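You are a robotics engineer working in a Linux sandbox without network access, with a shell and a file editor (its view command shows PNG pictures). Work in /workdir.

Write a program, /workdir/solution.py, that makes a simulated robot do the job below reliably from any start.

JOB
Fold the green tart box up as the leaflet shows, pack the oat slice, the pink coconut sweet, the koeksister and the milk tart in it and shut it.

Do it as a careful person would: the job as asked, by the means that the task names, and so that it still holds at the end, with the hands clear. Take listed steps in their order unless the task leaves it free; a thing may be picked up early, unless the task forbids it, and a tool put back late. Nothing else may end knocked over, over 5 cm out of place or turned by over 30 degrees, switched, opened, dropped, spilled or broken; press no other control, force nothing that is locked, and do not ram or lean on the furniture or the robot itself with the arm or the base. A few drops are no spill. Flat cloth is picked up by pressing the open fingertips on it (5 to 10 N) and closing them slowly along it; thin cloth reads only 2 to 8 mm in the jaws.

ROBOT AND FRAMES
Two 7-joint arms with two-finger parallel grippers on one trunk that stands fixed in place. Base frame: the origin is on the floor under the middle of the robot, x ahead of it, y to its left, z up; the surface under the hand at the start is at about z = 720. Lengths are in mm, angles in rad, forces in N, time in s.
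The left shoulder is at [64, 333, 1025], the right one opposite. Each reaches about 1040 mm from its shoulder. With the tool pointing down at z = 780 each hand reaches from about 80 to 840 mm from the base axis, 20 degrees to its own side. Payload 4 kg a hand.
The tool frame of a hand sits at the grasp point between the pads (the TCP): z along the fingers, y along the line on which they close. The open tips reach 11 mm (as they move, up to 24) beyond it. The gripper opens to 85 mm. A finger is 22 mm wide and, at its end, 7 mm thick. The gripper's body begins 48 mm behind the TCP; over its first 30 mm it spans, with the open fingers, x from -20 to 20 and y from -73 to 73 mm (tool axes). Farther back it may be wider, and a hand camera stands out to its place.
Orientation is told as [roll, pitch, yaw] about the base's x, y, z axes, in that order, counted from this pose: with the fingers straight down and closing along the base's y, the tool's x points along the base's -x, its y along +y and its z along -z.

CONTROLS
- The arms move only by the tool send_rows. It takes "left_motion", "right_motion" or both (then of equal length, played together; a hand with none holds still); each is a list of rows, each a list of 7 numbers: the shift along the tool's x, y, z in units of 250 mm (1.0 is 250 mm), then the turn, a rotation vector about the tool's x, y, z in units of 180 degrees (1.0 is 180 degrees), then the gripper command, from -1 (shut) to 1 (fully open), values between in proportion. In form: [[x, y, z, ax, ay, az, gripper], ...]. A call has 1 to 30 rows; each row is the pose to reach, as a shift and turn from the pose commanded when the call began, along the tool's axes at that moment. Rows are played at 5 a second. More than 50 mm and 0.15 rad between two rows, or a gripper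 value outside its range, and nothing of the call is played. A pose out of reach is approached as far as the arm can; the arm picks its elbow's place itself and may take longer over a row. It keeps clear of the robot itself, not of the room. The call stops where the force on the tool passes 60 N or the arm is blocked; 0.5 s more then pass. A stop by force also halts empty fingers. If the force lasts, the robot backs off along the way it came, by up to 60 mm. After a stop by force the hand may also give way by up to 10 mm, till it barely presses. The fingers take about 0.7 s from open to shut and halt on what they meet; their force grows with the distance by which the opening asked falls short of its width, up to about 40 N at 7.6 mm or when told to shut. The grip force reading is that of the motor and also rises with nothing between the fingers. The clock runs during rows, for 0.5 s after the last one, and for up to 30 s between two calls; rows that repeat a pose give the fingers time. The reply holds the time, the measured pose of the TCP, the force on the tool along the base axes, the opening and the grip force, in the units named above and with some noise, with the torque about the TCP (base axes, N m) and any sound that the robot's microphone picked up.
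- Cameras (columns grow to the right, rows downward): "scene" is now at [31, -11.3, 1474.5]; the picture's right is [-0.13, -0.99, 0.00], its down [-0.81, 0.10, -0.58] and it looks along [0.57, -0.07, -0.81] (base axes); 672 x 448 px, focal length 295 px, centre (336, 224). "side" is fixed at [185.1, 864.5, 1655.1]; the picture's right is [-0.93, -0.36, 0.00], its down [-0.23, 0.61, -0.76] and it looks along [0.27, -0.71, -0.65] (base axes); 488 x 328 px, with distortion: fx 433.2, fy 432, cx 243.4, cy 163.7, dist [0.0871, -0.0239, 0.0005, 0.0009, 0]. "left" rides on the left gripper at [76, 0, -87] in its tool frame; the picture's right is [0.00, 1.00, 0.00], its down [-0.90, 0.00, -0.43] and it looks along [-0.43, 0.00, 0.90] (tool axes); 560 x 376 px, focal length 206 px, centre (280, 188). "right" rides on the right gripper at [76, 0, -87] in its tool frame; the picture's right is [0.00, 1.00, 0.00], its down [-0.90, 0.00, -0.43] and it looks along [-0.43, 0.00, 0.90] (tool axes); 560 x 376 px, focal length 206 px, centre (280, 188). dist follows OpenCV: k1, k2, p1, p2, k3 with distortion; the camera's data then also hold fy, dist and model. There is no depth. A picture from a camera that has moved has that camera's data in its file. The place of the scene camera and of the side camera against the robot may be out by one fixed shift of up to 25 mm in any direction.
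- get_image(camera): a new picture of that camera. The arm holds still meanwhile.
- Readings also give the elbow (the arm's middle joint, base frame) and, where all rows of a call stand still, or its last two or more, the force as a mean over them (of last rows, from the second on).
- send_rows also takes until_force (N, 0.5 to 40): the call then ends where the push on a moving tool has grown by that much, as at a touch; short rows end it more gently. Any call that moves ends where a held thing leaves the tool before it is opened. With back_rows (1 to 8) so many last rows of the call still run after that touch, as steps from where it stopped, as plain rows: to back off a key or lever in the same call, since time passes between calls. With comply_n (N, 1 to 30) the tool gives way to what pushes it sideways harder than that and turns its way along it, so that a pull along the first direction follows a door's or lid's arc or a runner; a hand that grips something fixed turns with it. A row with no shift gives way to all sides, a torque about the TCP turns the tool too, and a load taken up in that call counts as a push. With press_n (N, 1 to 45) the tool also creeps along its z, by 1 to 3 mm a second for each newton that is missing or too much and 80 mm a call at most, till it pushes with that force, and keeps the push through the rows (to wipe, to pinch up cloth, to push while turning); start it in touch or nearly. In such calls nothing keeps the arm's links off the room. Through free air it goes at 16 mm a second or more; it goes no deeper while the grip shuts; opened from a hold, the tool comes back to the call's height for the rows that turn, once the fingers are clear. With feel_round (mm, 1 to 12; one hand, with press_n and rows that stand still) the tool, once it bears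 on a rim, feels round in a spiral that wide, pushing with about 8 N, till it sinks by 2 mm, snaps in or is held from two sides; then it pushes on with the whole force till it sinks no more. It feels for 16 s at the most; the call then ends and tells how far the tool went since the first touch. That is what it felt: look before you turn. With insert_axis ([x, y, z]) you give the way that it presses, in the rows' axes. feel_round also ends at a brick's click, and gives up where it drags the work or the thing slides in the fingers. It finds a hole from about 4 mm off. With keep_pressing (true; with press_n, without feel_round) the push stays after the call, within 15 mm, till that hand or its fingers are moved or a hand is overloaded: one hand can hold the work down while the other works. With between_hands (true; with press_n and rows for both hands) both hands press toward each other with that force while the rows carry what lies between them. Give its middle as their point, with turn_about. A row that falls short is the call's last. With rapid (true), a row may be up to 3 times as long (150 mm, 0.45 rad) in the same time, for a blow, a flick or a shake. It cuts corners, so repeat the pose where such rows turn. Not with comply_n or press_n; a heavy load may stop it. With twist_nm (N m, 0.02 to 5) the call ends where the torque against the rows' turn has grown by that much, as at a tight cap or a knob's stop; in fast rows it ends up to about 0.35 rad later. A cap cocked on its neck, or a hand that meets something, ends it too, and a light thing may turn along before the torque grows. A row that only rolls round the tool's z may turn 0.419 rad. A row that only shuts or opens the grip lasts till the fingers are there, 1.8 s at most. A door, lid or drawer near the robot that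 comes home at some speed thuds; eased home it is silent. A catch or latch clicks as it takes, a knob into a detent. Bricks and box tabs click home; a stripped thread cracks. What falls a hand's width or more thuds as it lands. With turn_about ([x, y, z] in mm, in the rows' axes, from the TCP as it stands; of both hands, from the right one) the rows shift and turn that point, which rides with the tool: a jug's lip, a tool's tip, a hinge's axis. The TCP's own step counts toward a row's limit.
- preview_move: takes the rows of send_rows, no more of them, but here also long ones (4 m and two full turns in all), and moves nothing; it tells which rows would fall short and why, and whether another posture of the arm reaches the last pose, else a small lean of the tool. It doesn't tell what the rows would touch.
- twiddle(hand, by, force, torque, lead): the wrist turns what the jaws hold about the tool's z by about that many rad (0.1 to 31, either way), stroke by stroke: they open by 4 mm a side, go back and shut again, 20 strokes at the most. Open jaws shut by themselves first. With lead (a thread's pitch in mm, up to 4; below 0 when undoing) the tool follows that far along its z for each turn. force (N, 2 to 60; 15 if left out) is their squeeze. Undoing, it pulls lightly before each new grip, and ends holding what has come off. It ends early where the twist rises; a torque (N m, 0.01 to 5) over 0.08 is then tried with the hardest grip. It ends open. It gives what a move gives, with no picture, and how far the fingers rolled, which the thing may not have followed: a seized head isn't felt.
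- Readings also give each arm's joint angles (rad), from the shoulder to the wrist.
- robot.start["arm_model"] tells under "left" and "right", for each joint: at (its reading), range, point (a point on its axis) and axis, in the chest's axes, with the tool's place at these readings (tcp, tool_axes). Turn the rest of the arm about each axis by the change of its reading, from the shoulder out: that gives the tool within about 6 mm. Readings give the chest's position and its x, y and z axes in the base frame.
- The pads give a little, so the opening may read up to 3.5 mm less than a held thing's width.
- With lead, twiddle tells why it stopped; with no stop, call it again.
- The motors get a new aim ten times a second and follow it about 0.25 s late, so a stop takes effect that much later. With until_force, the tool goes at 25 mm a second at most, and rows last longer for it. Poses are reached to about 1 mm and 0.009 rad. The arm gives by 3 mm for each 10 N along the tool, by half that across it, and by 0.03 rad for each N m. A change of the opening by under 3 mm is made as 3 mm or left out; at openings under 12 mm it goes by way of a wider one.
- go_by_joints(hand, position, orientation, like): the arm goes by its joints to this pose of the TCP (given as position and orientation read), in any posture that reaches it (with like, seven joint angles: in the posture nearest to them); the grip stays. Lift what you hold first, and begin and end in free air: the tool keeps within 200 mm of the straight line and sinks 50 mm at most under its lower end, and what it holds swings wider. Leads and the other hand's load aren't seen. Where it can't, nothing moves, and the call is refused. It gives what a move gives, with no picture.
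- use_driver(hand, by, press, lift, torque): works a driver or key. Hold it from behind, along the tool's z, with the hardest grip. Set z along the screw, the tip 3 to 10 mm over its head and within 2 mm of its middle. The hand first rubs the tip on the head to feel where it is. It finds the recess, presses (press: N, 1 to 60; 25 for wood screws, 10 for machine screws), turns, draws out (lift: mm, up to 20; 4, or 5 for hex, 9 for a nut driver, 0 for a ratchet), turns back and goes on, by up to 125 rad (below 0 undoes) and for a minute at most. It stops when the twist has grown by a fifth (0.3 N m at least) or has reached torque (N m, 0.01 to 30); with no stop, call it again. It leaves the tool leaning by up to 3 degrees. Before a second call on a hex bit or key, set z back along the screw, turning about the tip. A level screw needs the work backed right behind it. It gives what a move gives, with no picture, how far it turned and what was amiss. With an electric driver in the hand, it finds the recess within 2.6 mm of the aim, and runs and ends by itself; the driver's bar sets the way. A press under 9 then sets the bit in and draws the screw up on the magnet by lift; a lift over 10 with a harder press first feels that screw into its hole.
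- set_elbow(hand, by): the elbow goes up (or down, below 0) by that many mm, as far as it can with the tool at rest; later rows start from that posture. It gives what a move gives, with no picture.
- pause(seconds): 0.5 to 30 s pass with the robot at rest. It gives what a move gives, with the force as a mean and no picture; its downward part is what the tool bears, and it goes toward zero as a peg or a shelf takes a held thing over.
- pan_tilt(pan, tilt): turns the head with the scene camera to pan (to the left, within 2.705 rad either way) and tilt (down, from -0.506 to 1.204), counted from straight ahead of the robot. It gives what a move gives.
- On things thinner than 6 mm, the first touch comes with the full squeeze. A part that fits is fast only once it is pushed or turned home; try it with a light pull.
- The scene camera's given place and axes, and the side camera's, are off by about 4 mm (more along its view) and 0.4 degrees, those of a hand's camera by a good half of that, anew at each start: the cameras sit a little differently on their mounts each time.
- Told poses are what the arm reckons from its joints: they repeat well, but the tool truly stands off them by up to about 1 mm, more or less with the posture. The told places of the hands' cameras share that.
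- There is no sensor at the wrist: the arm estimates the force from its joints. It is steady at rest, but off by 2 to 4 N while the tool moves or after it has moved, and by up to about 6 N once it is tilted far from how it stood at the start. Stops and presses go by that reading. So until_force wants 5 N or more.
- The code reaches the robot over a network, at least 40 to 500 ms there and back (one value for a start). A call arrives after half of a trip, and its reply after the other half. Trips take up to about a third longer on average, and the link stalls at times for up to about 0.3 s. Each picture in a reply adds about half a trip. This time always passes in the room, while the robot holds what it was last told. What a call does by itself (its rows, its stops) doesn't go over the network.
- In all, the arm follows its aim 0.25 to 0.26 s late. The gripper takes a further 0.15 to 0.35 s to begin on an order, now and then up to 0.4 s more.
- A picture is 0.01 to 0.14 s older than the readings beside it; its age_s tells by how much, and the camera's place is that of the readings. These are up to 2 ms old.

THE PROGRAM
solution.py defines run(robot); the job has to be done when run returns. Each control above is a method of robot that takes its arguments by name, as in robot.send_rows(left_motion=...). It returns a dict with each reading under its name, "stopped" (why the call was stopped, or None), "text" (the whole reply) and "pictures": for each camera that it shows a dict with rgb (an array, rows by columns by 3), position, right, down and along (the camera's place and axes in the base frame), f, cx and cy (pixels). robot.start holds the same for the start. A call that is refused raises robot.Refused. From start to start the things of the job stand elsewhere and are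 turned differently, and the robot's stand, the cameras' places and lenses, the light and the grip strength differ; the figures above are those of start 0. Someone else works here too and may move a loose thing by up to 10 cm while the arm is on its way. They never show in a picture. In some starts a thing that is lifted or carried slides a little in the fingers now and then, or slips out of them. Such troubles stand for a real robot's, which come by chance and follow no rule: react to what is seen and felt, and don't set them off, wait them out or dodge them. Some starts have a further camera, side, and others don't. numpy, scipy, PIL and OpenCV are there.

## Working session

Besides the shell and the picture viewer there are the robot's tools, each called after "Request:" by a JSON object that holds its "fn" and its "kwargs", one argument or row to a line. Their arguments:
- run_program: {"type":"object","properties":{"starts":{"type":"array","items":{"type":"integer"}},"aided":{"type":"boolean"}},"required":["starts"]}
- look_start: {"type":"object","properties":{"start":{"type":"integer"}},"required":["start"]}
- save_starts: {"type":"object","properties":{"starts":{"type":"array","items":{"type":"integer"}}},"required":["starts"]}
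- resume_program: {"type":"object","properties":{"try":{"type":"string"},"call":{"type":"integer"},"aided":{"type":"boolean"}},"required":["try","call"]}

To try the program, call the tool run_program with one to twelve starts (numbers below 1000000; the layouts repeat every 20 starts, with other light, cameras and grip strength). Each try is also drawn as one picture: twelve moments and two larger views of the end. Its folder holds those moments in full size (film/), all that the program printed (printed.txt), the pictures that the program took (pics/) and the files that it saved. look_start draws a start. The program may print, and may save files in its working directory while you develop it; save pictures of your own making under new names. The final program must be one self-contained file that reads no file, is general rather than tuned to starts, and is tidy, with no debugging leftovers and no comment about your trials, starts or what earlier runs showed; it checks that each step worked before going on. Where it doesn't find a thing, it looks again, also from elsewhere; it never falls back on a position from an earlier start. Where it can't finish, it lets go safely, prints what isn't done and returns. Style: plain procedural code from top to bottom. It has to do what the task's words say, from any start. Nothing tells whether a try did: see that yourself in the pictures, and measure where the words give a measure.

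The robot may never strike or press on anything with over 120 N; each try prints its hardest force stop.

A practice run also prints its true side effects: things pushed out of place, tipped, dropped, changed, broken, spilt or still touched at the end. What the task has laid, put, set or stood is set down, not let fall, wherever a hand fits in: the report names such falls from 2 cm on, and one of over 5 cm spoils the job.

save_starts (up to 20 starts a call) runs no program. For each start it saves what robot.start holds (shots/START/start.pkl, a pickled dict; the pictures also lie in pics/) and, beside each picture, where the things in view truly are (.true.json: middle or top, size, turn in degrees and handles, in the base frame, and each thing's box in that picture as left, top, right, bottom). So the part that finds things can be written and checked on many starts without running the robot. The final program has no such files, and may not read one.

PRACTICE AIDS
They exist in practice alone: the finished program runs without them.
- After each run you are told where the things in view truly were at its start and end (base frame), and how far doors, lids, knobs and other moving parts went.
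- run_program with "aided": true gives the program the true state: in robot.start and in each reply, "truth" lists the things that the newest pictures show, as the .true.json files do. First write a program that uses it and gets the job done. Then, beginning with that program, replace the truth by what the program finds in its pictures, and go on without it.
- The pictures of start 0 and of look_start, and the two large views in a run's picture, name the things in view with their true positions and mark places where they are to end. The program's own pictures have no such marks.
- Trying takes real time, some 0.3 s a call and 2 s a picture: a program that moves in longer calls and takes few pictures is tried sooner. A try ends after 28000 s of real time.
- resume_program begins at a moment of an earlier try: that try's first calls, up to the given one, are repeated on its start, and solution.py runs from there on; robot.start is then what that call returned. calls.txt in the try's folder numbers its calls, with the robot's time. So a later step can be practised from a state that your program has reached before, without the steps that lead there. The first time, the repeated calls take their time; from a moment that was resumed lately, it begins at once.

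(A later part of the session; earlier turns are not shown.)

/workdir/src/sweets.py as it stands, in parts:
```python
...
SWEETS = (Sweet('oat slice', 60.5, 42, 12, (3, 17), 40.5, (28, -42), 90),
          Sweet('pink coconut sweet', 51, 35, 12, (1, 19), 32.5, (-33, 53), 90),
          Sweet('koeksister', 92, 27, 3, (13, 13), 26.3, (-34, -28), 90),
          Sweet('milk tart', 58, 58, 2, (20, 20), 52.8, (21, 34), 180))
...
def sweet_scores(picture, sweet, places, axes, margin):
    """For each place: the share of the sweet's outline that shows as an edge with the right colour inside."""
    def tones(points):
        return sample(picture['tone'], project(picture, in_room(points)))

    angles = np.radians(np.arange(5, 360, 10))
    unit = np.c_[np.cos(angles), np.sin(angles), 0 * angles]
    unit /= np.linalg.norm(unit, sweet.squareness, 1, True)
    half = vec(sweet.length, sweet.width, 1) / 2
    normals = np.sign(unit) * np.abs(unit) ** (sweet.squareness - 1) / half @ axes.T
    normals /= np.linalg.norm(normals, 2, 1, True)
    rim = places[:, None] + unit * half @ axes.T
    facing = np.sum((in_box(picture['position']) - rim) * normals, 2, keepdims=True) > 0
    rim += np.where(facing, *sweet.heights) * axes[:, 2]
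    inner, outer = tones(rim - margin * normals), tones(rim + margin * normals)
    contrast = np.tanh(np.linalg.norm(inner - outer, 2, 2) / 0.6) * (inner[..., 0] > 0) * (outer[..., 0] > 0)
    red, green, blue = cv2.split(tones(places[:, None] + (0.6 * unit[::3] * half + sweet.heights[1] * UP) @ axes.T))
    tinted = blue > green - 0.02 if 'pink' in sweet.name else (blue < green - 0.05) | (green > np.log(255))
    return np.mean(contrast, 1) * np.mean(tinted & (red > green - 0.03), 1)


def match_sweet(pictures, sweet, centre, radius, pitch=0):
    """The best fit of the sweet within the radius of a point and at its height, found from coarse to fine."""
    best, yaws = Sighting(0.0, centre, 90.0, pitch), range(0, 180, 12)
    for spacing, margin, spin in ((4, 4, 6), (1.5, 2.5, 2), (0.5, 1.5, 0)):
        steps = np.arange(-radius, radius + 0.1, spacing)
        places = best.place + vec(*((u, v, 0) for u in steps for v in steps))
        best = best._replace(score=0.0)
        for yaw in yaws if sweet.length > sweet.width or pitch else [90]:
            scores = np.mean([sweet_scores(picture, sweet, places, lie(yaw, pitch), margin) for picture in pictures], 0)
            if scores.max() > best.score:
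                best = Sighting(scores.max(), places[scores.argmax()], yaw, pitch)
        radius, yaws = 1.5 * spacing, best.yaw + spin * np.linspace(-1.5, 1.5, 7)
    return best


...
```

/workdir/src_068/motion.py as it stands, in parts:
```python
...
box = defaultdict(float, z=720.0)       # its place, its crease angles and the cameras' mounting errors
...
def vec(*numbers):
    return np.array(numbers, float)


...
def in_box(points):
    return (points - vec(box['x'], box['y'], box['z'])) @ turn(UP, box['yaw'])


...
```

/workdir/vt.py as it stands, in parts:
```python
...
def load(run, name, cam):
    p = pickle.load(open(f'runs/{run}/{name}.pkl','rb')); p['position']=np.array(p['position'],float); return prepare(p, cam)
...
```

```bash
cd /workdir && cat src/stages.py
```

```text
# ---------------------------------------------------------------- getting about, holding and looking

PARKS = {'left': ((0, 270, 300), 270), 'right': ((0, -200, 180), 90)}       # out of the way, facing the box


def above(pose, height):
    """The pose, raised if need be till the finger ends are that high over the table."""
    return shifted(pose, UP * max(0, box['z'] + height - (pose.place + 24 * pose.axes[:, 2])[2]))


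def travel(robot, hand, pose, height=110):
    """Rise, cross over and come down to the pose; a wide turn is made with the fingers straight down."""
    start, end = above(aim[hand], height), above(pose, height)
    yaws = yaw_of(start.axes), yaw_of(end.axes)
    turns = [between(start, end, share)._replace(axes=tool(np.interp(share, (0, 1), yaws)))
             for share in (1 / 3, 2 / 3) if abs(yaws[1] - yaws[0]) > 80]
    go(robot, hand, [start, *turns, end])
    if end.place[2] > pose.place[2]:
        go(robot, hand, [pose], 20)


def park(robot, hand):
    point, yaw = PARKS[hand]
    travel(robot, hand, at(point, tool(yaw), 85))
    note(robot.set_elbow(hand=hand, by=200))


def pad_at(point, axes, gap, side):
    """The pose that puts the end of one pad on the point: the pad that stands toward the given side."""
    return at(point, axes, gap, y=gap / 2 * np.sign(axes[:, 1] @ side))


def sunk(hand, touch, depth):
    """The aim that far below a touching pose at which the arm's own give pushes straight down."""
    inward = SHOULDER[hand] - touch.place[:2]
    return shifted(touch, depth * vec(*0.38 * inward / np.linalg.norm(inward), -1))


def bear_down(robot, hand, touch, depth):
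    """Push down from a touching pose, by about 1 N for each mm. Gives the push."""
    go(robot, hand, [touch, sunk(hand, touch, depth)], 4)
    return now[hand + '_contact_force'][2]


def ease_off(robot, hand):
    pose = measured(hand)
    go(robot, hand, [pose, shifted(pose, 12 * UP)], 5)


def inspect(robot, creases={}):
    """Measure the box's place, and each of the given creases within its range of angles."""
    def cover(change):
        return sum(overlap(picture, box | change) for picture in pictures)

    pictures = [look(robot, camera) for camera in ('scene', *HANDS)]
    for _ in range(12):
        for name, angles in creases.items():
            box.update(max(({name: angle} for angle in angles), key=cover))
        shift = max(({name: box[name] + size * unit} for name, unit in (('x', 4), ('y', 4), ('yaw', 1))
                     for size in (-8, -4, -2, 2, 4, 8)), key=cover)
        if cover(shift) < 1.03 * cover({}):
            break
        box.update(shift)
        st(f'SUM shifted {shift}')
    if fit(pictures, dict(x=4, y=4, yaw=1.5) | dict.fromkeys(creases, 10)) < 40:
        raise Trouble('the outline of the box is unclear')


def hold_floor(robot, hand, u, v, axes, depth):
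    """Press the box's floor down at this point; start anew if the box turns out to have moved."""
    for _ in range(3):
        touch = at((u, v, 4), axes, 0)
        travel(robot, hand, shifted(touch, 11 * UP))
        push = bear_down(robot, hand, touch, depth)
        inspect(robot)
        if push > 12 and np.linalg.norm(at((u, v, 4), axes, 0).place - touch.place) < 10:
            return
        ease_off(robot, hand)
    raise Trouble('the floor of the box is not under the fingers')


def survey(robot):
    """Find the flat blank, and set the cameras right on it."""
    move(robot, left=[at((500, 330, 220), tool(30), 85)], right=[at((560, -330, 220), tool(30), 85)])
    for hand in HANDS:
        note(robot.set_elbow(hand=hand, by=200))
    for pan, tilt in ((0, 0.95), (0.5, 0.95), (-0.5, 0.95), (0, 0.7)):
        note(robot.pan_tilt(pan=pan, tilt=tilt))
        scene = look(robot, 'scene')
        share, x, y, yaw = match_blank(scene)
        if share > 0.7:
            break
    else:
        raise Trouble('the flat box is not to be seen')
    box.update(x=x, y=y, yaw=yaw)
    pictures = []
    for hand, views in (('left', ((0, 200, 30), (100, 120, 120), (220, 200, 210))),
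                        ('right', ((-100, 200, 30), (60, 120, 120), (-20, 200, 210)))):
        for v, height, yaw in views:
            travel(robot, hand, at((0, v, height), tool(yaw), 85))
            pictures.append(look(robot, hand))
        park(robot, hand)
    place = dict(x=30, y=30, yaw=5)
    fit(pictures, place, (30, 16, 8))
    mounts = {name: spread for hand in HANDS for name, spread in zip(mount_names(hand), [0.6] * 3 + [0.05] * 3)}
    if fit(pictures, place | mounts, (8, 4, 2.5)) < 400:
        raise Trouble('the outline of the flat box is unclear')
    fit([scene], dict(zip(mount_names('scene'), [12] * 3 + [0.15] * 3)), (14, 6, 2.5))
    home.update({name: box[name] for name in place})


# ---------------------------------------------------------------- leaflet steps 2 and 3: sides and ears

def bend_side(robot, hand, holder, su, v):
    """Lift a flat side by its edge, get the pad behind it and press it well over, against its spring."""
    out = su * U

    def pad(r, height, gap=85, lean=3.5):
        return pad_at(vec(0, v, height) + (92 + r) * out, tool(90, lean, out), gap, out)

    def arc(angles):
        return [pad(40 * cos(a) + 1.5 * sin(a), 1.5 + 40 * sin(a) - 1.5 * cos(a), 30, 3.5 if su > 0 else 15)
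                for a in angles]

    rest = aim[holder]
    braced = shifted(rest, turn(UP, box['yaw']) @ out * 5)
    travel(robot, hand, pad(58, 10))
    move(robot, 2.5, **{hand: [pad(58, -3.5), pad(51, -3.5), pad(38, -3)], holder: [rest, rest, braced]})
    go(robot, hand, [pad(51 * cos(a) - 13, 51 * sin(a) - a / 10) for a in (5, 15, 25, 35, 42)], 2)
    move(robot, 6, **{hand: [pad(38, 32), pad(56, 23), pad(56, 5)], holder: [rest]})
    go(robot, hand, [pad(47, 5), pad(42, 13), pad(31.6, 24.5), pad(21.4, 32.6)], 3)
    go(robot, hand, arc(np.linspace(85, 149, 12)), 5)
    wait(robot, 12)
    go(robot, hand, arc(np.linspace(149, 90, 5)) + [pad(30, 44, 30), pad(30, 76, 30)], 10)


def fold_side(robot, su):
    name = SIDES[su] + ' side'
    if su > 0:
        hand, holder, v = 'right', 'left', -50
        hold_floor(robot, holder, -40, -35, tool(0, 15, vec(-0.5, 1, 0)), 20)
    else:
        hand, holder, v = 'left', 'right', 0
        hold_floor(robot, holder, 45, -10, tool(180, 15, vec(0.5, -1, 0)), 23)
    for _ in range(3):
        bend_side(robot, hand, holder, su, v)
        park(robot, hand)
        inspect(robot, {name: range(0, 100, 7)})
        if box[name] > 74:
            break
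    else:
        raise Trouble(f'the {name} does not stand up')
    ease_off(robot, holder)
    park(robot, holder)


def bend_ear(robot, hand, su, sv):
    """Pinch a straight ear and swing it well in."""
    def pinch(angle, gap=0, out=0, height=24):
        point = vec(su * (92 + out - 42 * sin(angle)), sv * (93 + 42 * cos(angle)), height)
        return at(point, tool(180 + su * sv * (angle - 90)), gap)

    travel(robot, hand, pinch(0, 50, 6))
    go(robot, hand, [pinch(0, 30, 3), pinch(0, 10), pinch(0), pinch(0)], 2)
    if now[hand + '_gripper_width'] < 1.5:
        set_gap(robot, hand, 50)
        return
    go(robot, hand, [pinch(angle) for angle in np.linspace(0, 150, 21)[1:]], 10)
    wait(robot, 4)
    go(robot, hand, [pinch(angle) for angle in np.linspace(150, 85, 10)] + [pinch(85, 10)] + [pinch(85, 20)] * 3
       + [pinch(85, 20, height=45), pinch(85, 20, height=85)], 15)


def fold_ears(robot, sv):
    hand, holder = HANDS[::sv]
    if sv > 0:
        hold_floor(robot, holder, 0, -55, tool(90, 20, -V), 18)
    else:
        hold_floor(robot, holder, 0, 35, tool(270, 25, V), 20)
    ears = {su: f'{side} {ENDS[sv]} ear' for su, side in SIDES.items()}
    for _ in range(3):
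        for su, name in ears.items():
            if box[name] < 68:
                bend_ear(robot, hand, su, sv)
        park(robot, hand)
        inspect(robot, dict.fromkeys(ears.values(), (0, 85)))
        if min(box[name] for name in ears.values()) >= 68:
            break
    else:
        raise Trouble(f'the {ENDS[sv]} ears are not folded in')
    ease_off(robot, holder)
    park(robot, holder)


# ---------------------------------------------------------------- leaflet steps 4 and 5: the front wall

def front_pad(v, height, lean=3.5, gap=85):
    return pad_at((0, v, height), tool(0, lean, -V), gap, -V)


def lift_inner_wall(robot):
    """Lift the inner wall by its edge, so that it stays clear of the table."""
    def edge(angle, push, lean=3.5, up=0):
        return front_pad(-150.5 - 52.5 * cos(angle) + push, 52.5 * sin(angle) + up, lean)

    travel(robot, 'right', edge(0, -6, up=10))
    go(robot, 'right', [edge(0, -6, up=-3.5), edge(0, 0, up=-3.5), edge(0, 11, up=-3)], 2.5)
    go(robot, 'right', [edge(angle, push, lean, -angle / 10) for angle, push, lean in
                        ((5, 11, 3.5), (15, 14, 5), (25, 19, 10), (35, 19, 15), (45, 15, 20), (58, 11, 20))], 2)
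    go(robot, 'right', [edge(58, 0, 20, -6), front_pad(-207, 30, 25)], 6)


def hold_back_ears(robot):
    """Press both back ears onto the floor: that holds the box down and pulls its sides upright."""
    def fingers(v, height):
        return at((0, v, height), tool(270, 8, V), 85)

    box.update({'near side': 91, 'far side': 91})
    travel(robot, 'left', fingers(97, 66))
    go(robot, 'left', [fingers(97, 47), fingers(76, 43)], 3)
    if bear_down(robot, 'left', fingers(76, 43), 19) < 10:
        raise Trouble('the back ears are not under the fingers')


def raise_front(robot):
    """Get the pad under the inner wall, stand the front wall up and tip the inner wall over."""
    def behind(front, inner, lean, gap=85, s=28):
        return front_pad(-96.5 - 54 * cos(front) - s * cos(front + inner) - 1.5 * sin(front + inner),
                         1.5 + 54 * sin(front) + s * sin(front + inner) - 1.5 * cos(front + inner), lean, gap)

    go(robot, 'right', [front_pad(-205, 14, 30), front_pad(-190, 4.5, 33)], 6)
    go(robot, 'right', [front_pad(-178, 12, 35), behind(0, 50, 35), behind(15, 50, 35), behind(30, 50, 35)], 3)
    go(robot, 'right', [behind(45, 50, 35, 60), behind(60, 50, 30, 40), behind(75, 50, 25, 40),
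                        behind(92, 50, 20, 40)], 4)
    wait(robot, 6)
    go(robot, 'right', [behind(70, 35, 25, 40), front_pad(-150, 70, 25, 40), front_pad(-175, 115, 25, 40)], 12)


def tip_inner_wall(robot):
    """Press on the inner wall's free edge, so that it buckles inward at its own crease."""
    def fingers(distance, bearing, lean):
        return at((0, -96.5 - distance * cos(bearing), 1.5 + distance * sin(bearing)), tool(90, lean, -V), 0)

    chain = np.cumsum([box[name] for name in ('front', 'ridge', 'inner')])
    out, up = vec(51, 7, 48.5) @ cos(chain), vec(51, 7, 48.5) @ sin(chain)
    distance, bearing = np.hypot(out, up), np.degrees(np.arctan2(up, out))
    travel(robot, 'right', fingers(distance + 14, bearing, 20))
    go(robot, 'right', [fingers(distance, bearing, 20), fingers(distance - 20, bearing - 8, 20)], 2.5)
    st('buckled')
    go(robot, 'right', [fingers(72, 80, 10), fingers(58, 99, 0)], 2.5)
    wait(robot, 6)
    st('tipped')
    go(robot, 'right', [fingers(90, 84, 8), fingers(120, 80, 8)], 8)


def roll_front(robot):
    """Back the front wall with one finger and roll the inner wall down against it with the other."""
    def jaws(outer, inner, aside=0):
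        span, middle = vec(*inner) - outer, (vec(*inner) + outer) / 2
        axes = turn(V, -aside) @ tool(0, np.degrees(np.arctan2(span[1], span[0])), -V)
        return at((-35, *middle), axes, np.linalg.norm(span))

    travel(robot, 'right', jaws((-185, 85), (-144, 119)))
    go(robot, 'right', [jaws((-170, 44), (-129, 78))], 15)
    go(robot, 'right', [jaws((-145, 38), (-104, 72)), jaws((-120, 38), (-80, 69))], 6)
    go(robot, 'right', [jaws((-98.5, 38), (-68, 61))], 2.5)
    arc = [jaws((-98.5, 32), (-64, 46), 6), jaws((-98.5, 23), (-66, 30), 12), jaws((-98.5, 18), (-75, 20), 12)]
    for _ in range(6):
        go(robot, 'right', arc + [jaws((-98.5, 16), (-84, 16), 12)] * 5 + [jaws((-98.5, 16), (-90, 16), 12)] * 5, 1.5)
        wait(robot, 4)
        st('rolled')
        if now['right_gripper_width'] < 14:
            return
        go(robot, 'right', arc[::-1], 4)        # the tabs have jammed on the floor
    raise Trouble('the inner wall does not roll down')


def release_front(robot):
    set_gap(robot, 'right', 50)
    go(robot, 'right', [shifted(aim['right'], -70 * aim['right'].axes[:, 2])], 15)


def press_hard(robot, hand, touch, force):
    """Push straight down from a touching pose, harder than a sunk aim can."""
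    go(robot, hand, [touch], 4)
    way = touch.axes.T @ (sunk(hand, touch, 1).place - touch.place)
    rows = {hand + '_motion': [row_for(touch, touch)] * 30}
    reply = note(robot.send_rows(**rows, press_n=force, insert_axis=[float(part) for part in way / np.linalg.norm(way)]))
    aim.update({moved: measured(moved) for moved in (HANDS if reply['stopped'] else [hand])})


def lock_front(robot):
    """Press the ridge of the squeezed wall till its tabs click into the floor, then seat it with the jaws open."""
    grip, touch = aim['right'], at((45, -91, 57), tool(270, 15, V), 0)
    ease_off(robot, 'left')
    travel(robot, 'left', shifted(touch, 10 * UP), 90)
    st('over')
    mark('over')
    for squeeze, force in ((8.5, 36), (5.4, 44), (2.3, 44)):
        set_gap(robot, 'right', squeeze)
        move(robot, 3, left=[touch, sunk('left', touch, 32)],
             right=[pose._replace(gap=squeeze) for pose in (grip, sunk('right', grip, 9))])
        st('pressed')
        wait(robot, 6)
        st('waited')
        if 'click' not in heard:
            press_hard(robot, 'left', touch, force)
            st(f'SUM hard {force}')
        go(robot, 'right', [measured('right')])
        set_gap(robot, 'right', 24)
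        if 'click' in heard:
            go(robot, 'left', [sunk('left', touch, 32)], 4)
            wait(robot, 6)
            st('seated')
            ease_off(robot, 'left')
            return
        move(robot, 3, left=[shifted(touch, 4 * UP)], right=[grip._replace(gap=24)])
        st('again')
    set_gap(robot, 'right', 50)
    raise Trouble('the tabs of the front wall do not click home')


def look_at_front(robot):
    park(robot, 'right')
    inspect(robot, {'front': range(0, 91, 9), 'inner': range(0, 101, 10)})


def fold_front(robot):
    look_at_front(robot)
    if box['front'] < 35:
        hold_floor(robot, 'left', 0, 35, tool(270, 25, V), 20)
        lift_inner_wall(robot)
        ease_off(robot, 'left')
    hold_back_ears(robot)
    if box['front'] < 35:
        raise_front(robot)
        box.update(ridge=2, inner=16)
        look_at_front(robot)
        if box['front'] < 35:
            raise Trouble('the front wall does not stand up')
    if box['ridge'] < 30:
        tip_inner_wall(robot)
    box.update(ridge=45, inner=65)
    roll_front(robot)
    lock_front(robot)
    park(robot, 'left')
    release_front(robot)
    park(robot, 'right')
    box.update(front=90, ridge=90, inner=90)
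    inspect(robot, {'front': (50, 70, 90)})
    if box['front'] < 80:
        box.update(ridge=45, inner=65)
        raise Trouble('the front wall does not stay locked')
```

```bash
cd /workdir && cat src/lid.py && cat t7.py && cat vt.py && cat pl.sh && cat pm.py && cat ed.py
```

```text
# ---------------------------------------------------------------- leaflet steps 6 and 7: back wall, wings and flap

def lid_point(back, lid, s, off=0, u=0):
    """The point s along the lid and off its inner face, for these angles of the back wall and the lid."""
    slope = back + lid
    return vec(u, 96.5 + 51.5 * cos(back) + s * cos(slope) - off * sin(slope),
               1.5 + 51.5 * sin(back) + s * sin(slope) + off * cos(slope))


def along_lid(slope):
    """Tool axes that point down a panel which rises at this slope toward the box's back."""
    return tool(180, 90 - slope, V)


def behind_lid(back, lid, s, slope, gap=0, off=0):
    """The pose that lays the back of the fingers against the lid's outer face."""
    return at(lid_point(back, lid, s, -1.5 - off), along_lid(slope), gap, y=gap / 2 + 7)


def look_at_lid(robot, most=30, **creases):
    """Measure the back wall, the lid, which is folded by that many degrees at most, and any further creases."""
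    park(robot, 'left')
    inspect(robot, {'back': range(0, 70, 8), 'lid': range(0, most + 1, 6)} | creases)


def pinching():
    return 1.5 < now['left_gripper_width'] < 7


def grip_front(robot):
    """Hold the box by its front wall, and slide it back to where it lay."""
    def fingers(gap):
        return at((0, -93, 22), tool(0, 35, -U), gap)

    travel(robot, 'right', fingers(36), 100)
    go(robot, 'right', [fingers(gap) for gap in (20, 10, 6, 6, 6, 6, 6)])
    if not 6.5 < now['right_gripper_width'] < 14:
        raise Trouble('the front wall is not between the fingers')
    box.update(home)
    go(robot, 'right', [fingers(6)], 3)


def raise_back(robot):
    """Lift the lid by the flap's edge, get a finger under it, pinch the flap and stand the back wall up by it."""
    def edge(lid, push, lean=3.5, deeper=0, up=0, gap=85):
        axes = tool(180, lean, V)
        return pad_at(lid_point(0, lid, 226 - push, -1.5) + up * UP + deeper * axes[:, 2], axes, gap, V)

    def pinch(back, lid, gap=0, s=200):
        return at(lid_point(back, lid, s), along_lid(back + lid), gap)

    travel(robot, 'left', edge(0, -7, up=10))
    go(robot, 'left', [edge(0, -7, up=-3.5), edge(0, 0, up=-3.5), edge(0, 9, up=-3)], 2.5)
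    go(robot, 'left', [edge(lid, 9, up=-3) for lid in (2, 6, 12, 18, 24, 30, 36, 40)], 5)
    go(robot, 'left', [edge(40, -10, up=-3), edge(25, -25, 20), edge(3, -25, 40)], 10)
    go(robot, 'left', [edge(3, -5, 45), edge(3, 14, 45), edge(15, 0, 48, 22)], 5)
    go(robot, 'left', [edge(25, 0, 50, 24, gap=50), edge(38, 0, 52, 26, gap=20), pinch(0, 38, 10)]
       + [pinch(0, 38)] * 4, 8)
    st('pinched')
    if not pinching():
        raise Trouble('the flap is not between the fingers')
    go(robot, 'left', [pinch(back, 38 - 0.3 * back, s=200 + min(back / 10, 6)) for back in np.linspace(0, 92, 12)], 12)
    wait(robot, 10)
    st('up')
    go(robot, 'left', [pinch(back, 12, s=204) for back in np.linspace(90, 40, 5)] + [pinch(40, 12, 60, 204)] * 5
       + [pinch(40, 12, 60, 260)], 20)


def bend_wing(robot, su):
    """Pinch a wing at its outer end and roll it nearly flat onto the lid, so that it springs back to square."""
    name, back, lid = SIDES[su] + ' wing', box['back'], box['lid']
    along = vec(0, cos(back + lid), sin(back + lid))

    def pinch(angle, gap=0, clear=0):
        tilt = 20 if su < 0 else np.interp(angle, (78, 100), (0, 35))
        out = su * cos(angle) * U + sin(angle) * np.cross(U, along)
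        pivot = turn(np.cross(along, out), tilt)
        point = lid_point(back, lid, 156, u=su * 87) + 36.5 * out + pivot @ (2.5 * out - (7 - clear) * along)
        return at(point, pivot @ tool(180 - su * angle, 90 - back - lid, V), gap)

    start = box[name] if box[name] > 12 else 0
    go(robot, 'left', [pinch(start, 70, 85)])
    go(robot, 'left', [pinch(start, gap) for gap in (70, 50, 30, 10, 0, 0, 0)], 15)
    if not pinching():
        raise Trouble(f'the {name} is not between the fingers')
    go(robot, 'left', [pinch(angle) for angle in np.linspace(start, 158, 20)[1:]], 10)
    wait(robot, 8)
    st('wing')
    go(robot, 'left', [pinch(angle) for angle in np.linspace(150, 100, 7)] + [pinch(100, 20)] * 4
       + [pinch(100, 20, 90)], 15)
    box['flap'] = -18
    look_at_lid(robot, **{name: range(0, 100, 13)})
    if box[name] < 82:
        raise Trouble(f'the {name} does not stay folded')


def bend_flap(robot):
    back, lid = box['back'], box['lid']

    def pinch(angle, gap=0, r=18):
        give = max(angle - 65, 0) / 47
        slope = back + lid + angle - 8 * give
        point = lid_point(back - 6 * give, lid - 2 * give, 183) + r * vec(0, cos(slope), sin(slope))
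        return at(point, along_lid(slope), gap)

    go(robot, 'left', [pinch(0, 70, 100)])
    go(robot, 'left', [pinch(0, gap) for gap in (70, 50, 30, 10, 0, 0, 0)], 15)
    go(robot, 'left', [pinch(angle) for angle in np.linspace(0, 112, 14)[1:]], 12)
    wait(robot, 8)
    st('over')
    held = pinching()
    go(robot, 'left', [pinch(angle) for angle in np.linspace(112, 65, 8)[1:]] + [pinch(65, 40)] * 5
       + [pinch(65, 40, 70)], 12)
    go(robot, 'left', [shifted(aim['left'], 60 * V + 30 * UP)._replace(axes=tool(180))])
    if not held:
        raise Trouble('the flap has slipped out of the fingers')
    box['flap'] = 65
    look_at_lid(robot)


def stand_lid(robot):
    """Push the back wall upright from behind for a while, so that the lid then stands steeply by itself."""
    back, lid = box['back'], box['lid']
    slope = back + lid - 28
    go(robot, 'left', [behind_lid(back, lid, 290, 70, off=10), behind_lid(back, lid, 240, slope + 10, off=30),
                       behind_lid(back, lid, 190, slope, off=22), behind_lid(back, lid, 75, slope, off=12)], 25)
    go(robot, 'left', [behind_lid(*(vec(back, lid, 75, slope) * (1 - k) + vec(93, 20, 83, 60) * k))
                       for k in np.linspace(0, 1, 10)], 6)
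    go(robot, 'left', [behind_lid(93, 32, 86, 62)], 3)
    wait(robot, 10)
    st('stood')
    go(robot, 'left', [behind_lid(93 - 55 * k, 32 - 18 * k, 86, 62 - 42 * k) for k in np.linspace(0, 1, 6)]
       + [behind_lid(38, 14, 86, 20, off=15), behind_lid(38, 14, 240, 30, off=30)], 15)


def fold_lid(robot):
    look_at_lid(robot)
    grip_front(robot)
    inspect(robot)
    if box['back'] < 20:
        raise_back(robot)
        look_at_lid(robot)
        if box['back'] < 20:
            raise Trouble('the back wall does not rise')
    mark('back')
    for su, side in SIDES.items():
        if box[side + ' wing'] < 82:
            bend_wing(robot, su)
    if box['flap'] < 50:
        bend_flap(robot)
    stand_lid(robot)
    release_front(robot)
    park(robot, 'right')
    look_at_lid(robot)
    if box['back'] + box['lid'] > 80:
        raise Trouble('the lid hangs over the box')
exec(open('vt.py').read())
for f in ('stages','lid','pack'): exec(open(f'src/{f}.py').read())
def seen(tag, sweet, s, rival): print(f'{tag} {sweet.name[:4]} {s.score:.2f}/{rival:.2f} {s.place} y{s.yaw:.0f} p{s.pitch}')
def st(tag, *a): print(tag)
def travel(*a): pass
def case(run, calls, sweet, skip):
    pics = [load(run, f'p{c:03d}_right', 'right') for c in calls]
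    box.update(pics[0]['box']); aim['right'] = Pose(0, 0, 85)
    it = iter(pics); globals()['look'] = lambda r, c: next(it)
    t=time.time(); found, nb = find_sweet(None, sweet); print('t', round(time.time()-t,1)); free_grasp(sweet, found, nb); print('t', round(time.time()-t,1))
case('068_start15', (353,355,357,359), SWEETS[3], 0)
case('068_start15', (269,271), SWEETS[0], 0)
case('068_start15', (309,311), SWEETS[2], 0)
case('063_start2', (375,377,379,381), SWEETS[3], 0)
import sys, pickle, time
exec(open('src/motion.py').read()); exec(open('src/vision.py').read()); exec(open('src/sweets.py').read())
np.set_printoptions(suppress=True, precision=1, linewidth=200)
def load(run, name, cam):
    p = pickle.load(open(f'runs/{run}/{name}.pkl','rb')); p['position']=np.array(p['position'],float); return prepare(p, cam)
def draw(pic, radius=2.5, sc=2):
    im = cv2.resize(pic['rgb'][:,:,::-1].copy(), None, fx=sc, fy=sc, interpolation=cv2.INTER_CUBIC)
    for n, f, px in faces(pic, box)[0]:
        cv2.polylines(im, [np.int32(np.clip((px+0.5)*sc-0.5,-5000,5000)*8)], True, (0,255,255), 1, cv2.LINE_AA, 3)
    for e in edge_marks(pic, box, radius)[3]:
        cv2.circle(im, tuple(np.int32(((e+0.5)*sc-0.5)*8)), 8, (0,0,255), -1, cv2.LINE_AA, 3)
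    return im
import glob, os
ABBR = {'near side': 'ls', 'far side': 'rs', 'near front ear': 'lfe', 'near back ear': 'lbe', 'far front ear': 'rfe', 'far back ear': 'rbe', 'front': 'fw', 'ridge': 'wt', 'inner': 'iw', 'back': 'bw', 'lid': 'l', 'near wing': 'llw', 'far wing': 'rlw', 'flap': 'lf'}
def pics_of(run):
    out=[]
    for f in sorted(glob.glob(f'runs/{run}/p[0-9]*.pkl')):
        n=os.path.basename(f)[:-4]; p=load(run,n,n.split('_')[1]); p['n']=int(n[1:4]); out.append(p)
    return out
def groups(pics):
    g=[]
    for p in pics:
        if g and p['n']==g[-1][-1]['n']+1: g[-1].append(p)
        else: g.append([p])
    return g
def tstate(ps):
    t={}
    for p in ps:
        for o in p['truth'] or []:
            if o['name']=='green tart box': t.update(x=o['centre'][0],y=o['centre'][1],yaw=o['yaw'])
            elif 'now' in o and 'tart box' in o['name']:
                k=''.join(w[0] for w in o['name'].split()[3:]); t[[n for n in ABBR if ABBR[n]==k][0]]=o['now']
    return t
grep -v "fit.* 0\.[0-6][0-9]/" $1/log.txt | awk '/^== s/{k=substr($2,2)+0} {print}' | sed -E 's/ +/ /g; s/\. / /g; s/\[ /[/g' | cut -c1-115
import sys,pickle,glob,cv2,numpy as np
# usage: pm.py cols scale run:call[:cam] ...
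cols=int(sys.argv[1]); sc=float(sys.argv[2]); ims=[]
for a in sys.argv[3:]:
    r,n,*c=a.split(':'); f=sorted(glob.glob(f'runs/{r}*/p{int(n):03d}_*.pkl'))[-1]
    im=pickle.load(open(f,'rb'))['rgb'][:,:,::-1].copy()
    if c: x0,y0,x1,y1=map(int,c[0].split(',')); im=im[y0:y1,x0:x1]
    im=cv2.resize(im,None,fx=sc,fy=sc,interpolation=cv2.INTER_CUBIC if sc>1 else cv2.INTER_AREA)
    cv2.putText(im,f'{r[-7:]} {n}',(4,14),0,0.5,(0,255,255),1); ims.append(im)
H=max(i.shape[0] for i in ims);W=max(i.shape[1] for i in ims)
out=np.zeros((H*((len(ims)+cols-1)//cols),W*cols,3),np.uint8)
for k,im in enumerate(ims): out[k//cols*H:k//cols*H+im.shape[0],k%cols*W:k%cols*W+im.shape[1]]=im
cv2.imwrite('v/m.png',out)
def sub(path, old, new):
    s = open(path).read()
    assert s.count(old) == 1, (path, old, s.count(old))
    open(path, 'w').write(s.replace(old, new))
def swap(path, first, following, new):
    s = open(path).read()
    a = s.index(first); b = s.index(following, a) if following else len(s)
    open(path, 'w').write(s[:a] + new + s[b:])
M, Vi, W, S, L, P, D = (f'src/{n}.py' for n in 'motion vision sweets stages lid pack dev'.split())
```

```bash
cd /workdir && ls runs/069_start15/ && sh pl.sh runs/069_start15 | head -60 && python3 pm.py 2 1.3 069:298 069:300
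```

```text
calls.txt
film
film.png
log.txt
mark_s8.pkl
p271_scene.pkl
p272_left.pkl
p273_right.pkl
p275_right.pkl
p277_right.pkl
p281_right.pkl
p287_right.pkl
p288_right.pkl
p290_right.pkl
p292_right.pkl
p294_right.pkl
p296_right.pkl
p298_right.pkl
p300_right.pkl
p302_right.pkl
p304_right.pkl
p306_right.pkl
p308_right.pkl
p310_right.pkl
p312_right.pkl
p335_scene.pkl
p336_left.pkl
p337_right.pkl
p339_right.pkl
p341_right.pkl
p343_right.pkl
p345_right.pkl
p347_right.pkl
p349_right.pkl
p351_right.pkl
p353_right.pkl
p355_right.pkl
p357_right.pkl
p359_right.pkl
p361_right.pkl
p378_scene.pkl
p379_left.pkl
p380_right.pkl
p382_right.pkl
p384_right.pkl
p386_right.pkl
p388_right.pkl
p390_right.pkl
p392_right.pkl
p394_right.pkl
p396_right.pkl
p398_right.pkl
p400_right.pkl
p402_right.pkl
p404_right.pkl
pics
printed.txt
solution.py
#273 seen n294 598.6,-26.1,0.4 (600,-28,0) bw 42(nan) l 14(14)
#277 fit oat 0.99/0.52 [-38.8 -322.8 10 ] y91 p0 true [-38.7 -324.7 10 ] t0
#277 fit pink 1.00/0.15 [-105 -330 10.] y102 p0 true [-104.7 -331.3 10 ] t0
#277 fit koek 0.95/0.53 [24.5 -316.5 10 ] y100 p0 true [24.4 -318.1 10 ] t0
#277 grasp 91 [0 0 0.] 5.0 B600,-28,0
#281 fit oat 0.99/0.56 [-39 -323 10.] y91 p0 true [-38.7 -324.7 10 ] t0
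#283 down 0.0 | r -39,-323,11 F1,0,1 w59.1 B600,-28,0
#284 grip | r -39,-323,11 F1,-0,-0 w42.1 B600,-28,0
DROPPED oat
 ! #309 right hand OOR: row 10 (row 10: joint 4 at its end (1 is at the shoulder); short by 7.0 mm and 0.0 rad)
#316 set 0.0 | r 28,-41,4 F2,-0,1 w40.8 B600,-28,0
Setback: the oat slice is not to be seen.
#318 at trouble | r 28,-42,84 F-1,-0,-0 w49.7 B600,-28,0
#337 seen n308 598.8,-26.3,0.4 (600,-28,0) bw 41(nan) l 14(14)
Setback: the oat slice is not to be seen.
#361 at trouble | r 64,-279,169 F2,-0,1 w83.2 B600,-28,0
#380 seen n307 598.6,-26.2,0.4 (600,-28,0) bw 42(nan) l 14(14)
Setback: the oat slice is not to be seen.
#404 at trouble | r 65,-280,170 F2,-2,0 w83.2 B600,-28,0
== s8 #416 t1064
Not done: pack the oat slice; pack the pink coconut sweet; pack the koeksister; pack the milk tart; shut the lid.
```

View /workdir/v/m.png

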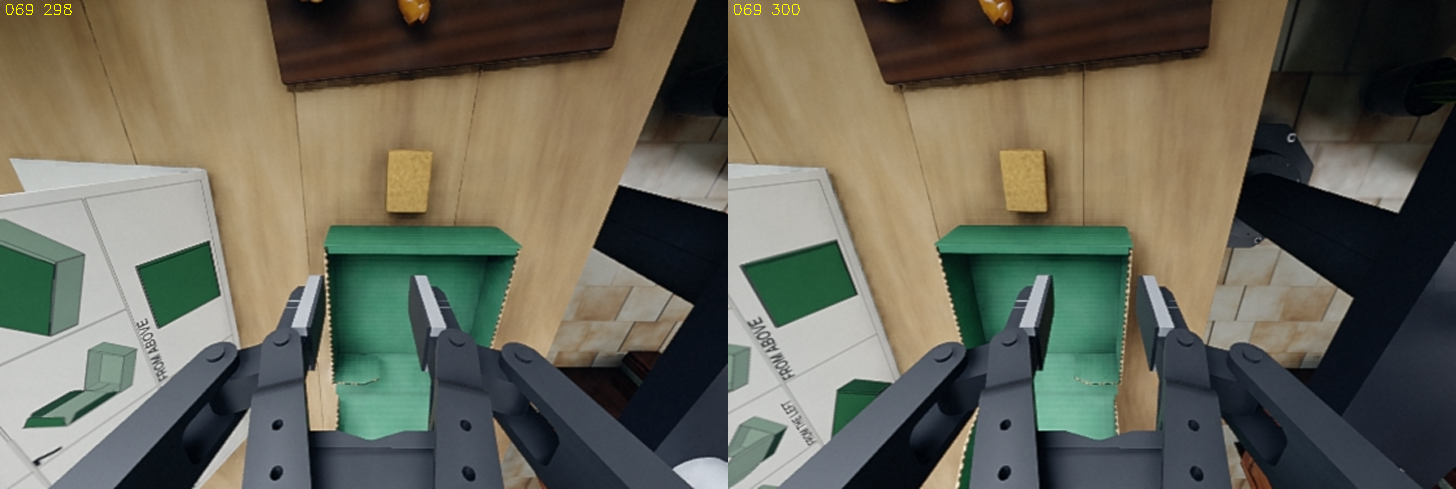

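```bash
cd /workdir && cat > t8.py <<'EOF'
exec(open('vt.py').read())
import multiprocessing as mp
src = open('src/sweets.py').read()
def variant(k, scale):
    s = src.replace("np.linalg.norm(inner - outer, 2, 2) / 0.6", f"np.linalg.norm((inner - outer) @ ({k} * np.eye(3) - ({k} - 1) / 3), 2, 2) / {scale}")
    g = dict(globals()); exec(s, g); return g
def pairs(run):
    fs = sorted(glob.glob(f'runs/{run}/p[0-9]*_right.pkl')); ns = [int(os.path.basename(f)[1:4]) for f in fs]
    return [(a, b) for a, b in zip(ns, ns[1:]) if b == a + 2 and a > 255 and a - 1 not in ns]
def job(args):
    run, a, b = args
    pics = [load(run, f'p{c:03d}_right', 'right') for c in (a, b)]
    box.update(pics[0]['box'])
    eye = in_box(np.mean([p['position'] for p in pics], 0)); c = eye + (0, 76, 0)
    if eye[2] < 230: return []
    tr = {o['name']: in_box(vec(*o['centre'])) for p in pics for o in p['truth'] or [] if 'centre' in o}
    out = []
    for k, scale in VAR:
        g = variant(k, scale)
        for sw in g['SWEETS']:
            hs = (10, 0) if c[1] < -100 else (3,)
            best = max((g['match_sweet'](pics, sw, vec(c[0], c[1], h), 140) for h in hs), key=lambda s: s.score)
            rival = max(g['match_sweet'](pics, o, best.place, 12).score for o in g['SWEETS'] if o != sw)
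            near = min(tr, key=lambda n: np.linalg.norm((tr[n] - best.place)[:2]), default=None)
            d = np.linalg.norm((tr[near] - best.place)[:2]) if near else 999
            kind = 'ok' if near == sw.name and d < 8 else 'other' if d < 35 and near in [s.name for s in g['SWEETS']] else 'empty'
            out.append((k, scale, sw.name[:4], kind, best.score, rival, run, a, tuple(best.place.round()), d))
    return out
VAR = [(1, .6), (2, .6), (3, .6), (3, .8), (4, .8)]
jobs = [(r, a, b) for r in ['069_start15'] for a, b in pairs(r) if a < 313] + [(r, a, b) for r in ['068_start3', '068_start12', '068_start15', '068_start18', '063_start2'] for a, b in pairs(r)]
print(len(jobs))
with mp.Pool(os.cpu_count()) as p: res = sum(p.map(job, jobs), [])
pickle.dump(res, open('v/t8.pkl', 'wb'))
for v in VAR:
    print(v)
    for kind in ('ok', 'other', 'empty'):
        r = [x for x in res if x[:2] == v and x[3] == kind]
        r.sort(key=lambda x: x[4] * (1 if kind == 'ok' else -1))
        if kind != 'ok': r = [x for x in r if x[4] > x[5]]
        print('  ', kind, len(r), ' '.join(f'{x[2]}{x[4]:.2f}/{x[5]:.2f}@{x[6][-2:]}:{x[7]}' for x in r[:5]))
EOF
nproc; time timeout 560 python3 t8.py
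```

```text
2
115
real	9m20.012s
user	0m0.424s
sys	0m0.051s
```

```bash
cd /workdir; pkill -f t8.py; sed -i "s/^VAR = .*/VAR = [(1, .6), (3, .7)]/; s/\['068_start3', '068_start12', '068_start15', '068_start18', '063_start2'\] for a, b in pairs(r)\]/['068_start3', '068_start15'] for a, b in pairs(r)[:8]]/" t8.py && sed -i "1i import os; os.environ['OMP_NUM_THREADS']='1'; os.environ['OPENBLAS_NUM_THREADS']='1'" t8.py && python3 - <<'EOF'
s=open('/workdir/t8.py').read()
s=s.replace("with mp.Pool(os.cpu_count()) as p: res = sum(p.map(job, jobs), [])","cv2.setNumThreads(1)\nres=[]\nfor j in jobs:\n    t=time.time(); res+=job(j); print(j, round(time.time()-t,1), end='; ', flush=True)")
open('/workdir/t8.py','w').write(s)
EOF
time timeout 500 python3 t8.py
```

```text
25
('069_start15', 273, 275) 11.3; ('069_start15', 275, 277) 11.2; ('069_start15', 290, 292) 11.4; ('069_start15', 292, 294) 11.7; ('069_start15', 294, 296) 5.8; ('069_start15', 296, 298) 6.0; ('069_start15', 298, 300) 10.9; ('069_start15', 300, 302) 10.9; ('069_start15', 302, 304) 11.0; ('069_start15', 304, 306) 11.3; ('069_start15', 306, 308) 11.3; ('069_start15', 308, 310) 11.0; ('069_start15', 310, 312) 11.1; ('068_start3', 270, 272) 10.9; ('068_start3', 290, 292) 11.1; ('068_start3', 310, 312) 11.0; ('068_start3', 330, 332) 11.3; ('068_start15', 269, 271) 11.2; ('068_start15', 289, 291) 11.1; ('068_start15', 309, 311) 11.4; ('068_start15', 329, 331) 11.3; ('068_start15', 335, 337) 0.0; ('068_start15', 337, 339) 11.3; ('068_start15', 353, 355) 11.2; ('068_start15', 355, 357) 11.6; (1, 0.6)
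   ok 47 oat 0.48/0.35@15:300 pink0.52/0.15@15:302 koek0.57/0.33@15:355 koek0.84/0.53@15:273 pink0.88/0.17@15:273
   other 3 milk0.54/0.41@15:355 koek0.50/0.48@15:329 pink0.28/0.09@15:300
   empty 11 oat 0.51/0.43@15:353 oat 0.50/0.45@15:298 oat 0.43/0.37@15:294 pink0.38/0.11@15:353 pink0.38/0.16@15:337
(3, 0.7)
   ok 48 pink0.54/0.15@15:302 oat 0.61/0.40@15:300 oat 0.64/0.38@15:298 koek0.67/0.37@15:355 oat 0.84/0.54@15:273
   other 3 oat 0.63/0.38@15:308 milk0.63/0.47@15:355 pink0.28/0.10@15:300
   empty 14 koek0.53/0.38@15:329 koek0.51/0.51@15:353 oat 0.51/0.44@15:353 koek0.49/0.45@15:298 koek0.47/0.44@15:300
real	4m18.608s
user	3m37.076s
sys	0m41.407s
```

```bash
cd /workdir && cat > t9.py <<'EOF'
exec(open('vt.py').read())
np.set_printoptions(precision=2)
pics = [load('069_start15', f'p{c:03d}_right', 'right') for c in (298, 300)]
box.update(pics[0]['box'])
for o in pics[0]['truth']:
    if 'oat' in o['name']: print(o, in_box(vec(*o['centre'])))
sw = SWEETS[0]
b = match_sweet(pics, sw, vec(13, -150, 0), 12); print(b)
import matplotlib; matplotlib.use('Agg')
EOF
python3 t9.py 2>&1 | tail -5
python3 - <<'EOF'
import pickle, cv2, numpy as np
ims=[]
for c in (298,):
    rgb=pickle.load(open(f'/workdir/runs/069_start15/p{c}_right.pkl','rb'))['rgb']
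    t=np.log(cv2.GaussianBlur(np.float32(rgb),(0,0),0.7)+12)
    r,g,b=cv2.split(t)
    for m,lo,hi in ((g,3,5.5),(r-g,-0.3,0.7),(g-b,-0.1,1.0)):
        ims.append(cv2.resize(np.uint8(np.clip((m-lo)/(hi-lo),0,1)*255)[0:230,200:430],None,fx=2,fy=2))
    print('oat',t[140,315],'table',t[140,345],t[105,315],t[140,285],t[168,315])
cv2.imwrite('/workdir/v/m.png',np.hstack(ims))
EOF
```

```text
Traceback (most recent call last):
  File "/workdir/t9.py", line 9, in <module>
    import matplotlib; matplotlib.use('Agg')
    ^^^^^^^^^^^^^^^^^
ModuleNotFoundError: No module named 'matplotlib'
oat [5.274895  5.1090574 4.6292334] table [5.157202 5.025847 4.753799] [5.032494  4.845278  4.5446234] [5.0340586 4.8568025 4.5449715] [4.32913   4.1375985 3.8246224]
```

View /workdir/v/m.png

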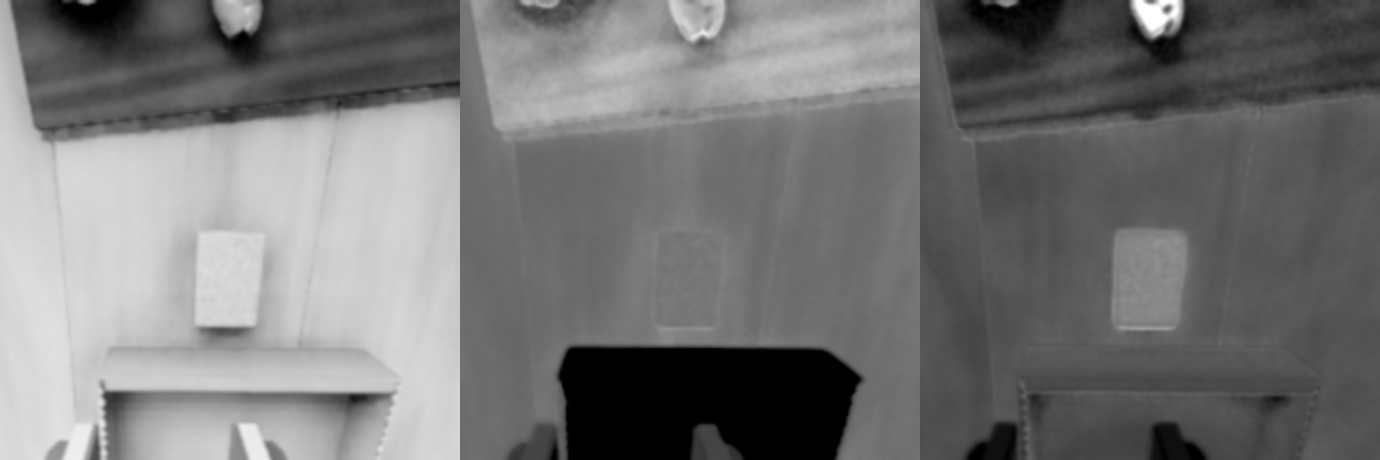

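```bash
cd /workdir && cat > t8.py <<'EOF'
import os; os.environ['OMP_NUM_THREADS']='1'; os.environ['OPENBLAS_NUM_THREADS']='1'
exec(open('vt.py').read())
cv2.setNumThreads(1)
src = open('src/sweets.py').read()
OLD = "np.tanh(np.linalg.norm(inner - outer, 2, 2) / 0.6)"
VAR = {'a': "np.tanh(np.hypot(np.linalg.norm(inner - outer, 2, 2), (inner - outer) @ vec(0, 4, -4)) / 0.6)",
       'b': "np.tanh((np.sum((inner - outer) ** 2, 2) + ((inner - outer) @ vec(0, 3, -3)) ** 2) / 0.3)",
       'c': "np.tanh(np.maximum(np.linalg.norm(inner - outer, 2, 2) / 0.6, (inner - outer) @ vec(0, 10, -10) - 0.3))"}
key = sys.argv[1]
exec(src.replace(OLD, VAR[key]) if key in VAR else src)
def job(run, a, b):
    pics = [load(run, f'p{c:03d}_right', 'right') for c in (a, b)]
    box.update(pics[0]['box'])
    eye = in_box(np.mean([p['position'] for p in pics], 0)); c = eye + (0, 76, 0)
    tr = {o['name']: in_box(vec(*o['centre'])) for p in pics for o in p['truth'] or [] if 'centre' in o}
    out = []
    for sw in SWEETS:
        hs = (10, 0) if c[1] < -100 else (3,)
        best = max((match_sweet(pics, sw, vec(c[0], c[1], h), 140) for h in hs), key=lambda s: s.score)
        rival = max(match_sweet(pics, o, best.place, 12).score for o in SWEETS if o != sw)
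        near = min(tr, key=lambda n: np.linalg.norm((tr[n] - best.place)[:2]), default=None)
        d = np.linalg.norm((tr[near] - best.place)[:2]) if near else 999
        kind = 'ok' if near == sw.name and d < 8 else 'other' if d < 35 and near in [s.name for s in SWEETS] else 'empty'
        out.append((sw.name[:4], kind, best.score, rival, run, a, tuple(best.place.round()), d))
    return out
jobs = [('069_start15', a, a + 2) for a in (275, 294, 298, 302, 306, 310)] + [('068_start3', a, a + 2) for a in (270, 290, 310, 330)] + [('068_start15', a, a + 2) for a in (289, 309, 329, 353, 357)]
res = sum((job(*j) for j in jobs), [])
print(key, 'err', np.mean([x[-1] for x in res if x[1] == 'ok']).round(2), 'margin', np.min([x[2] - x[3] for x in res if x[1] == 'ok']).round(2))
for kind in ('ok', 'other', 'empty'):
    r = [x for x in res if x[1] == kind]
    r.sort(key=lambda x: x[2] * (1 if kind == 'ok' else -1))
    if kind != 'ok': r = [x for x in r if x[2] > x[3]]
    print('  ', kind, len(r), ' '.join(f'{x[0]}{x[2]:.2f}/{x[3]:.2f}@{x[4][2]}_{x[4][-2:]}:{x[5]}' for x in r[:5]))
EOF
(timeout 400 python3 t8.py 0; timeout 200 python3 t8.py a) > v/o1.txt 2>&1 & (timeout 400 python3 t8.py b; timeout 200 python3 t8.py c) > v/o2.txt 2>&1; wait; cat v/o1.txt v/o2.txt
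```

```text
0 err 1.61 margin 0.13
   ok 30 pink0.52/0.15@9_15:302 milk0.77/0.64@8_15:357 koek0.91/0.47@9_15:306 koek0.92/0.41@8_15:357 koek0.92/0.55@8_t3:290
   other 1 koek0.50/0.48@8_15:329
   empty 8 oat 0.51/0.43@8_15:353 oat 0.50/0.45@9_15:298 oat 0.43/0.37@9_15:294 pink0.38/0.11@8_15:353 pink0.37/0.14@8_15:309
a err 1.53 margin 0.16
   ok 31 pink0.55/0.14@9_15:302 oat 0.77/0.44@9_15:298 milk0.89/0.73@8_15:357 milk0.96/0.75@8_15:329 milk0.96/0.73@8_t3:310
   other 0 
   empty 9 koek0.61/0.44@8_15:329 oat 0.60/0.59@8_15:353 koek0.56/0.51@9_15:298 pink0.53/0.23@8_15:329 pink0.51/0.17@8_15:353
b err 1.89 margin 0.19
   ok 31 pink0.39/0.13@9_15:302 oat 0.68/0.33@9_15:298 milk0.86/0.67@8_15:357 milk0.92/0.62@8_15:309 milk0.93/0.70@8_15:289
   other 0 
   empty 8 koek0.55/0.46@8_15:329 oat 0.54/0.51@8_15:353 oat 0.44/0.38@9_15:294 pink0.42/0.19@8_15:353 pink0.41/0.14@8_15:329
c err 1.48 margin 0.11
   ok 31 pink0.52/0.15@9_15:302 oat 0.75/0.40@9_15:298 milk0.77/0.66@8_15:357 pink0.94/0.27@8_15:357 milk0.95/0.69@8_15:329
   other 0 
   empty 8 oat 0.51/0.43@8_15:353 koek0.50/0.48@9_15:298 oat 0.43/0.37@9_15:294 pink0.38/0.11@8_15:353 pink0.37/0.14@8_15:309
```

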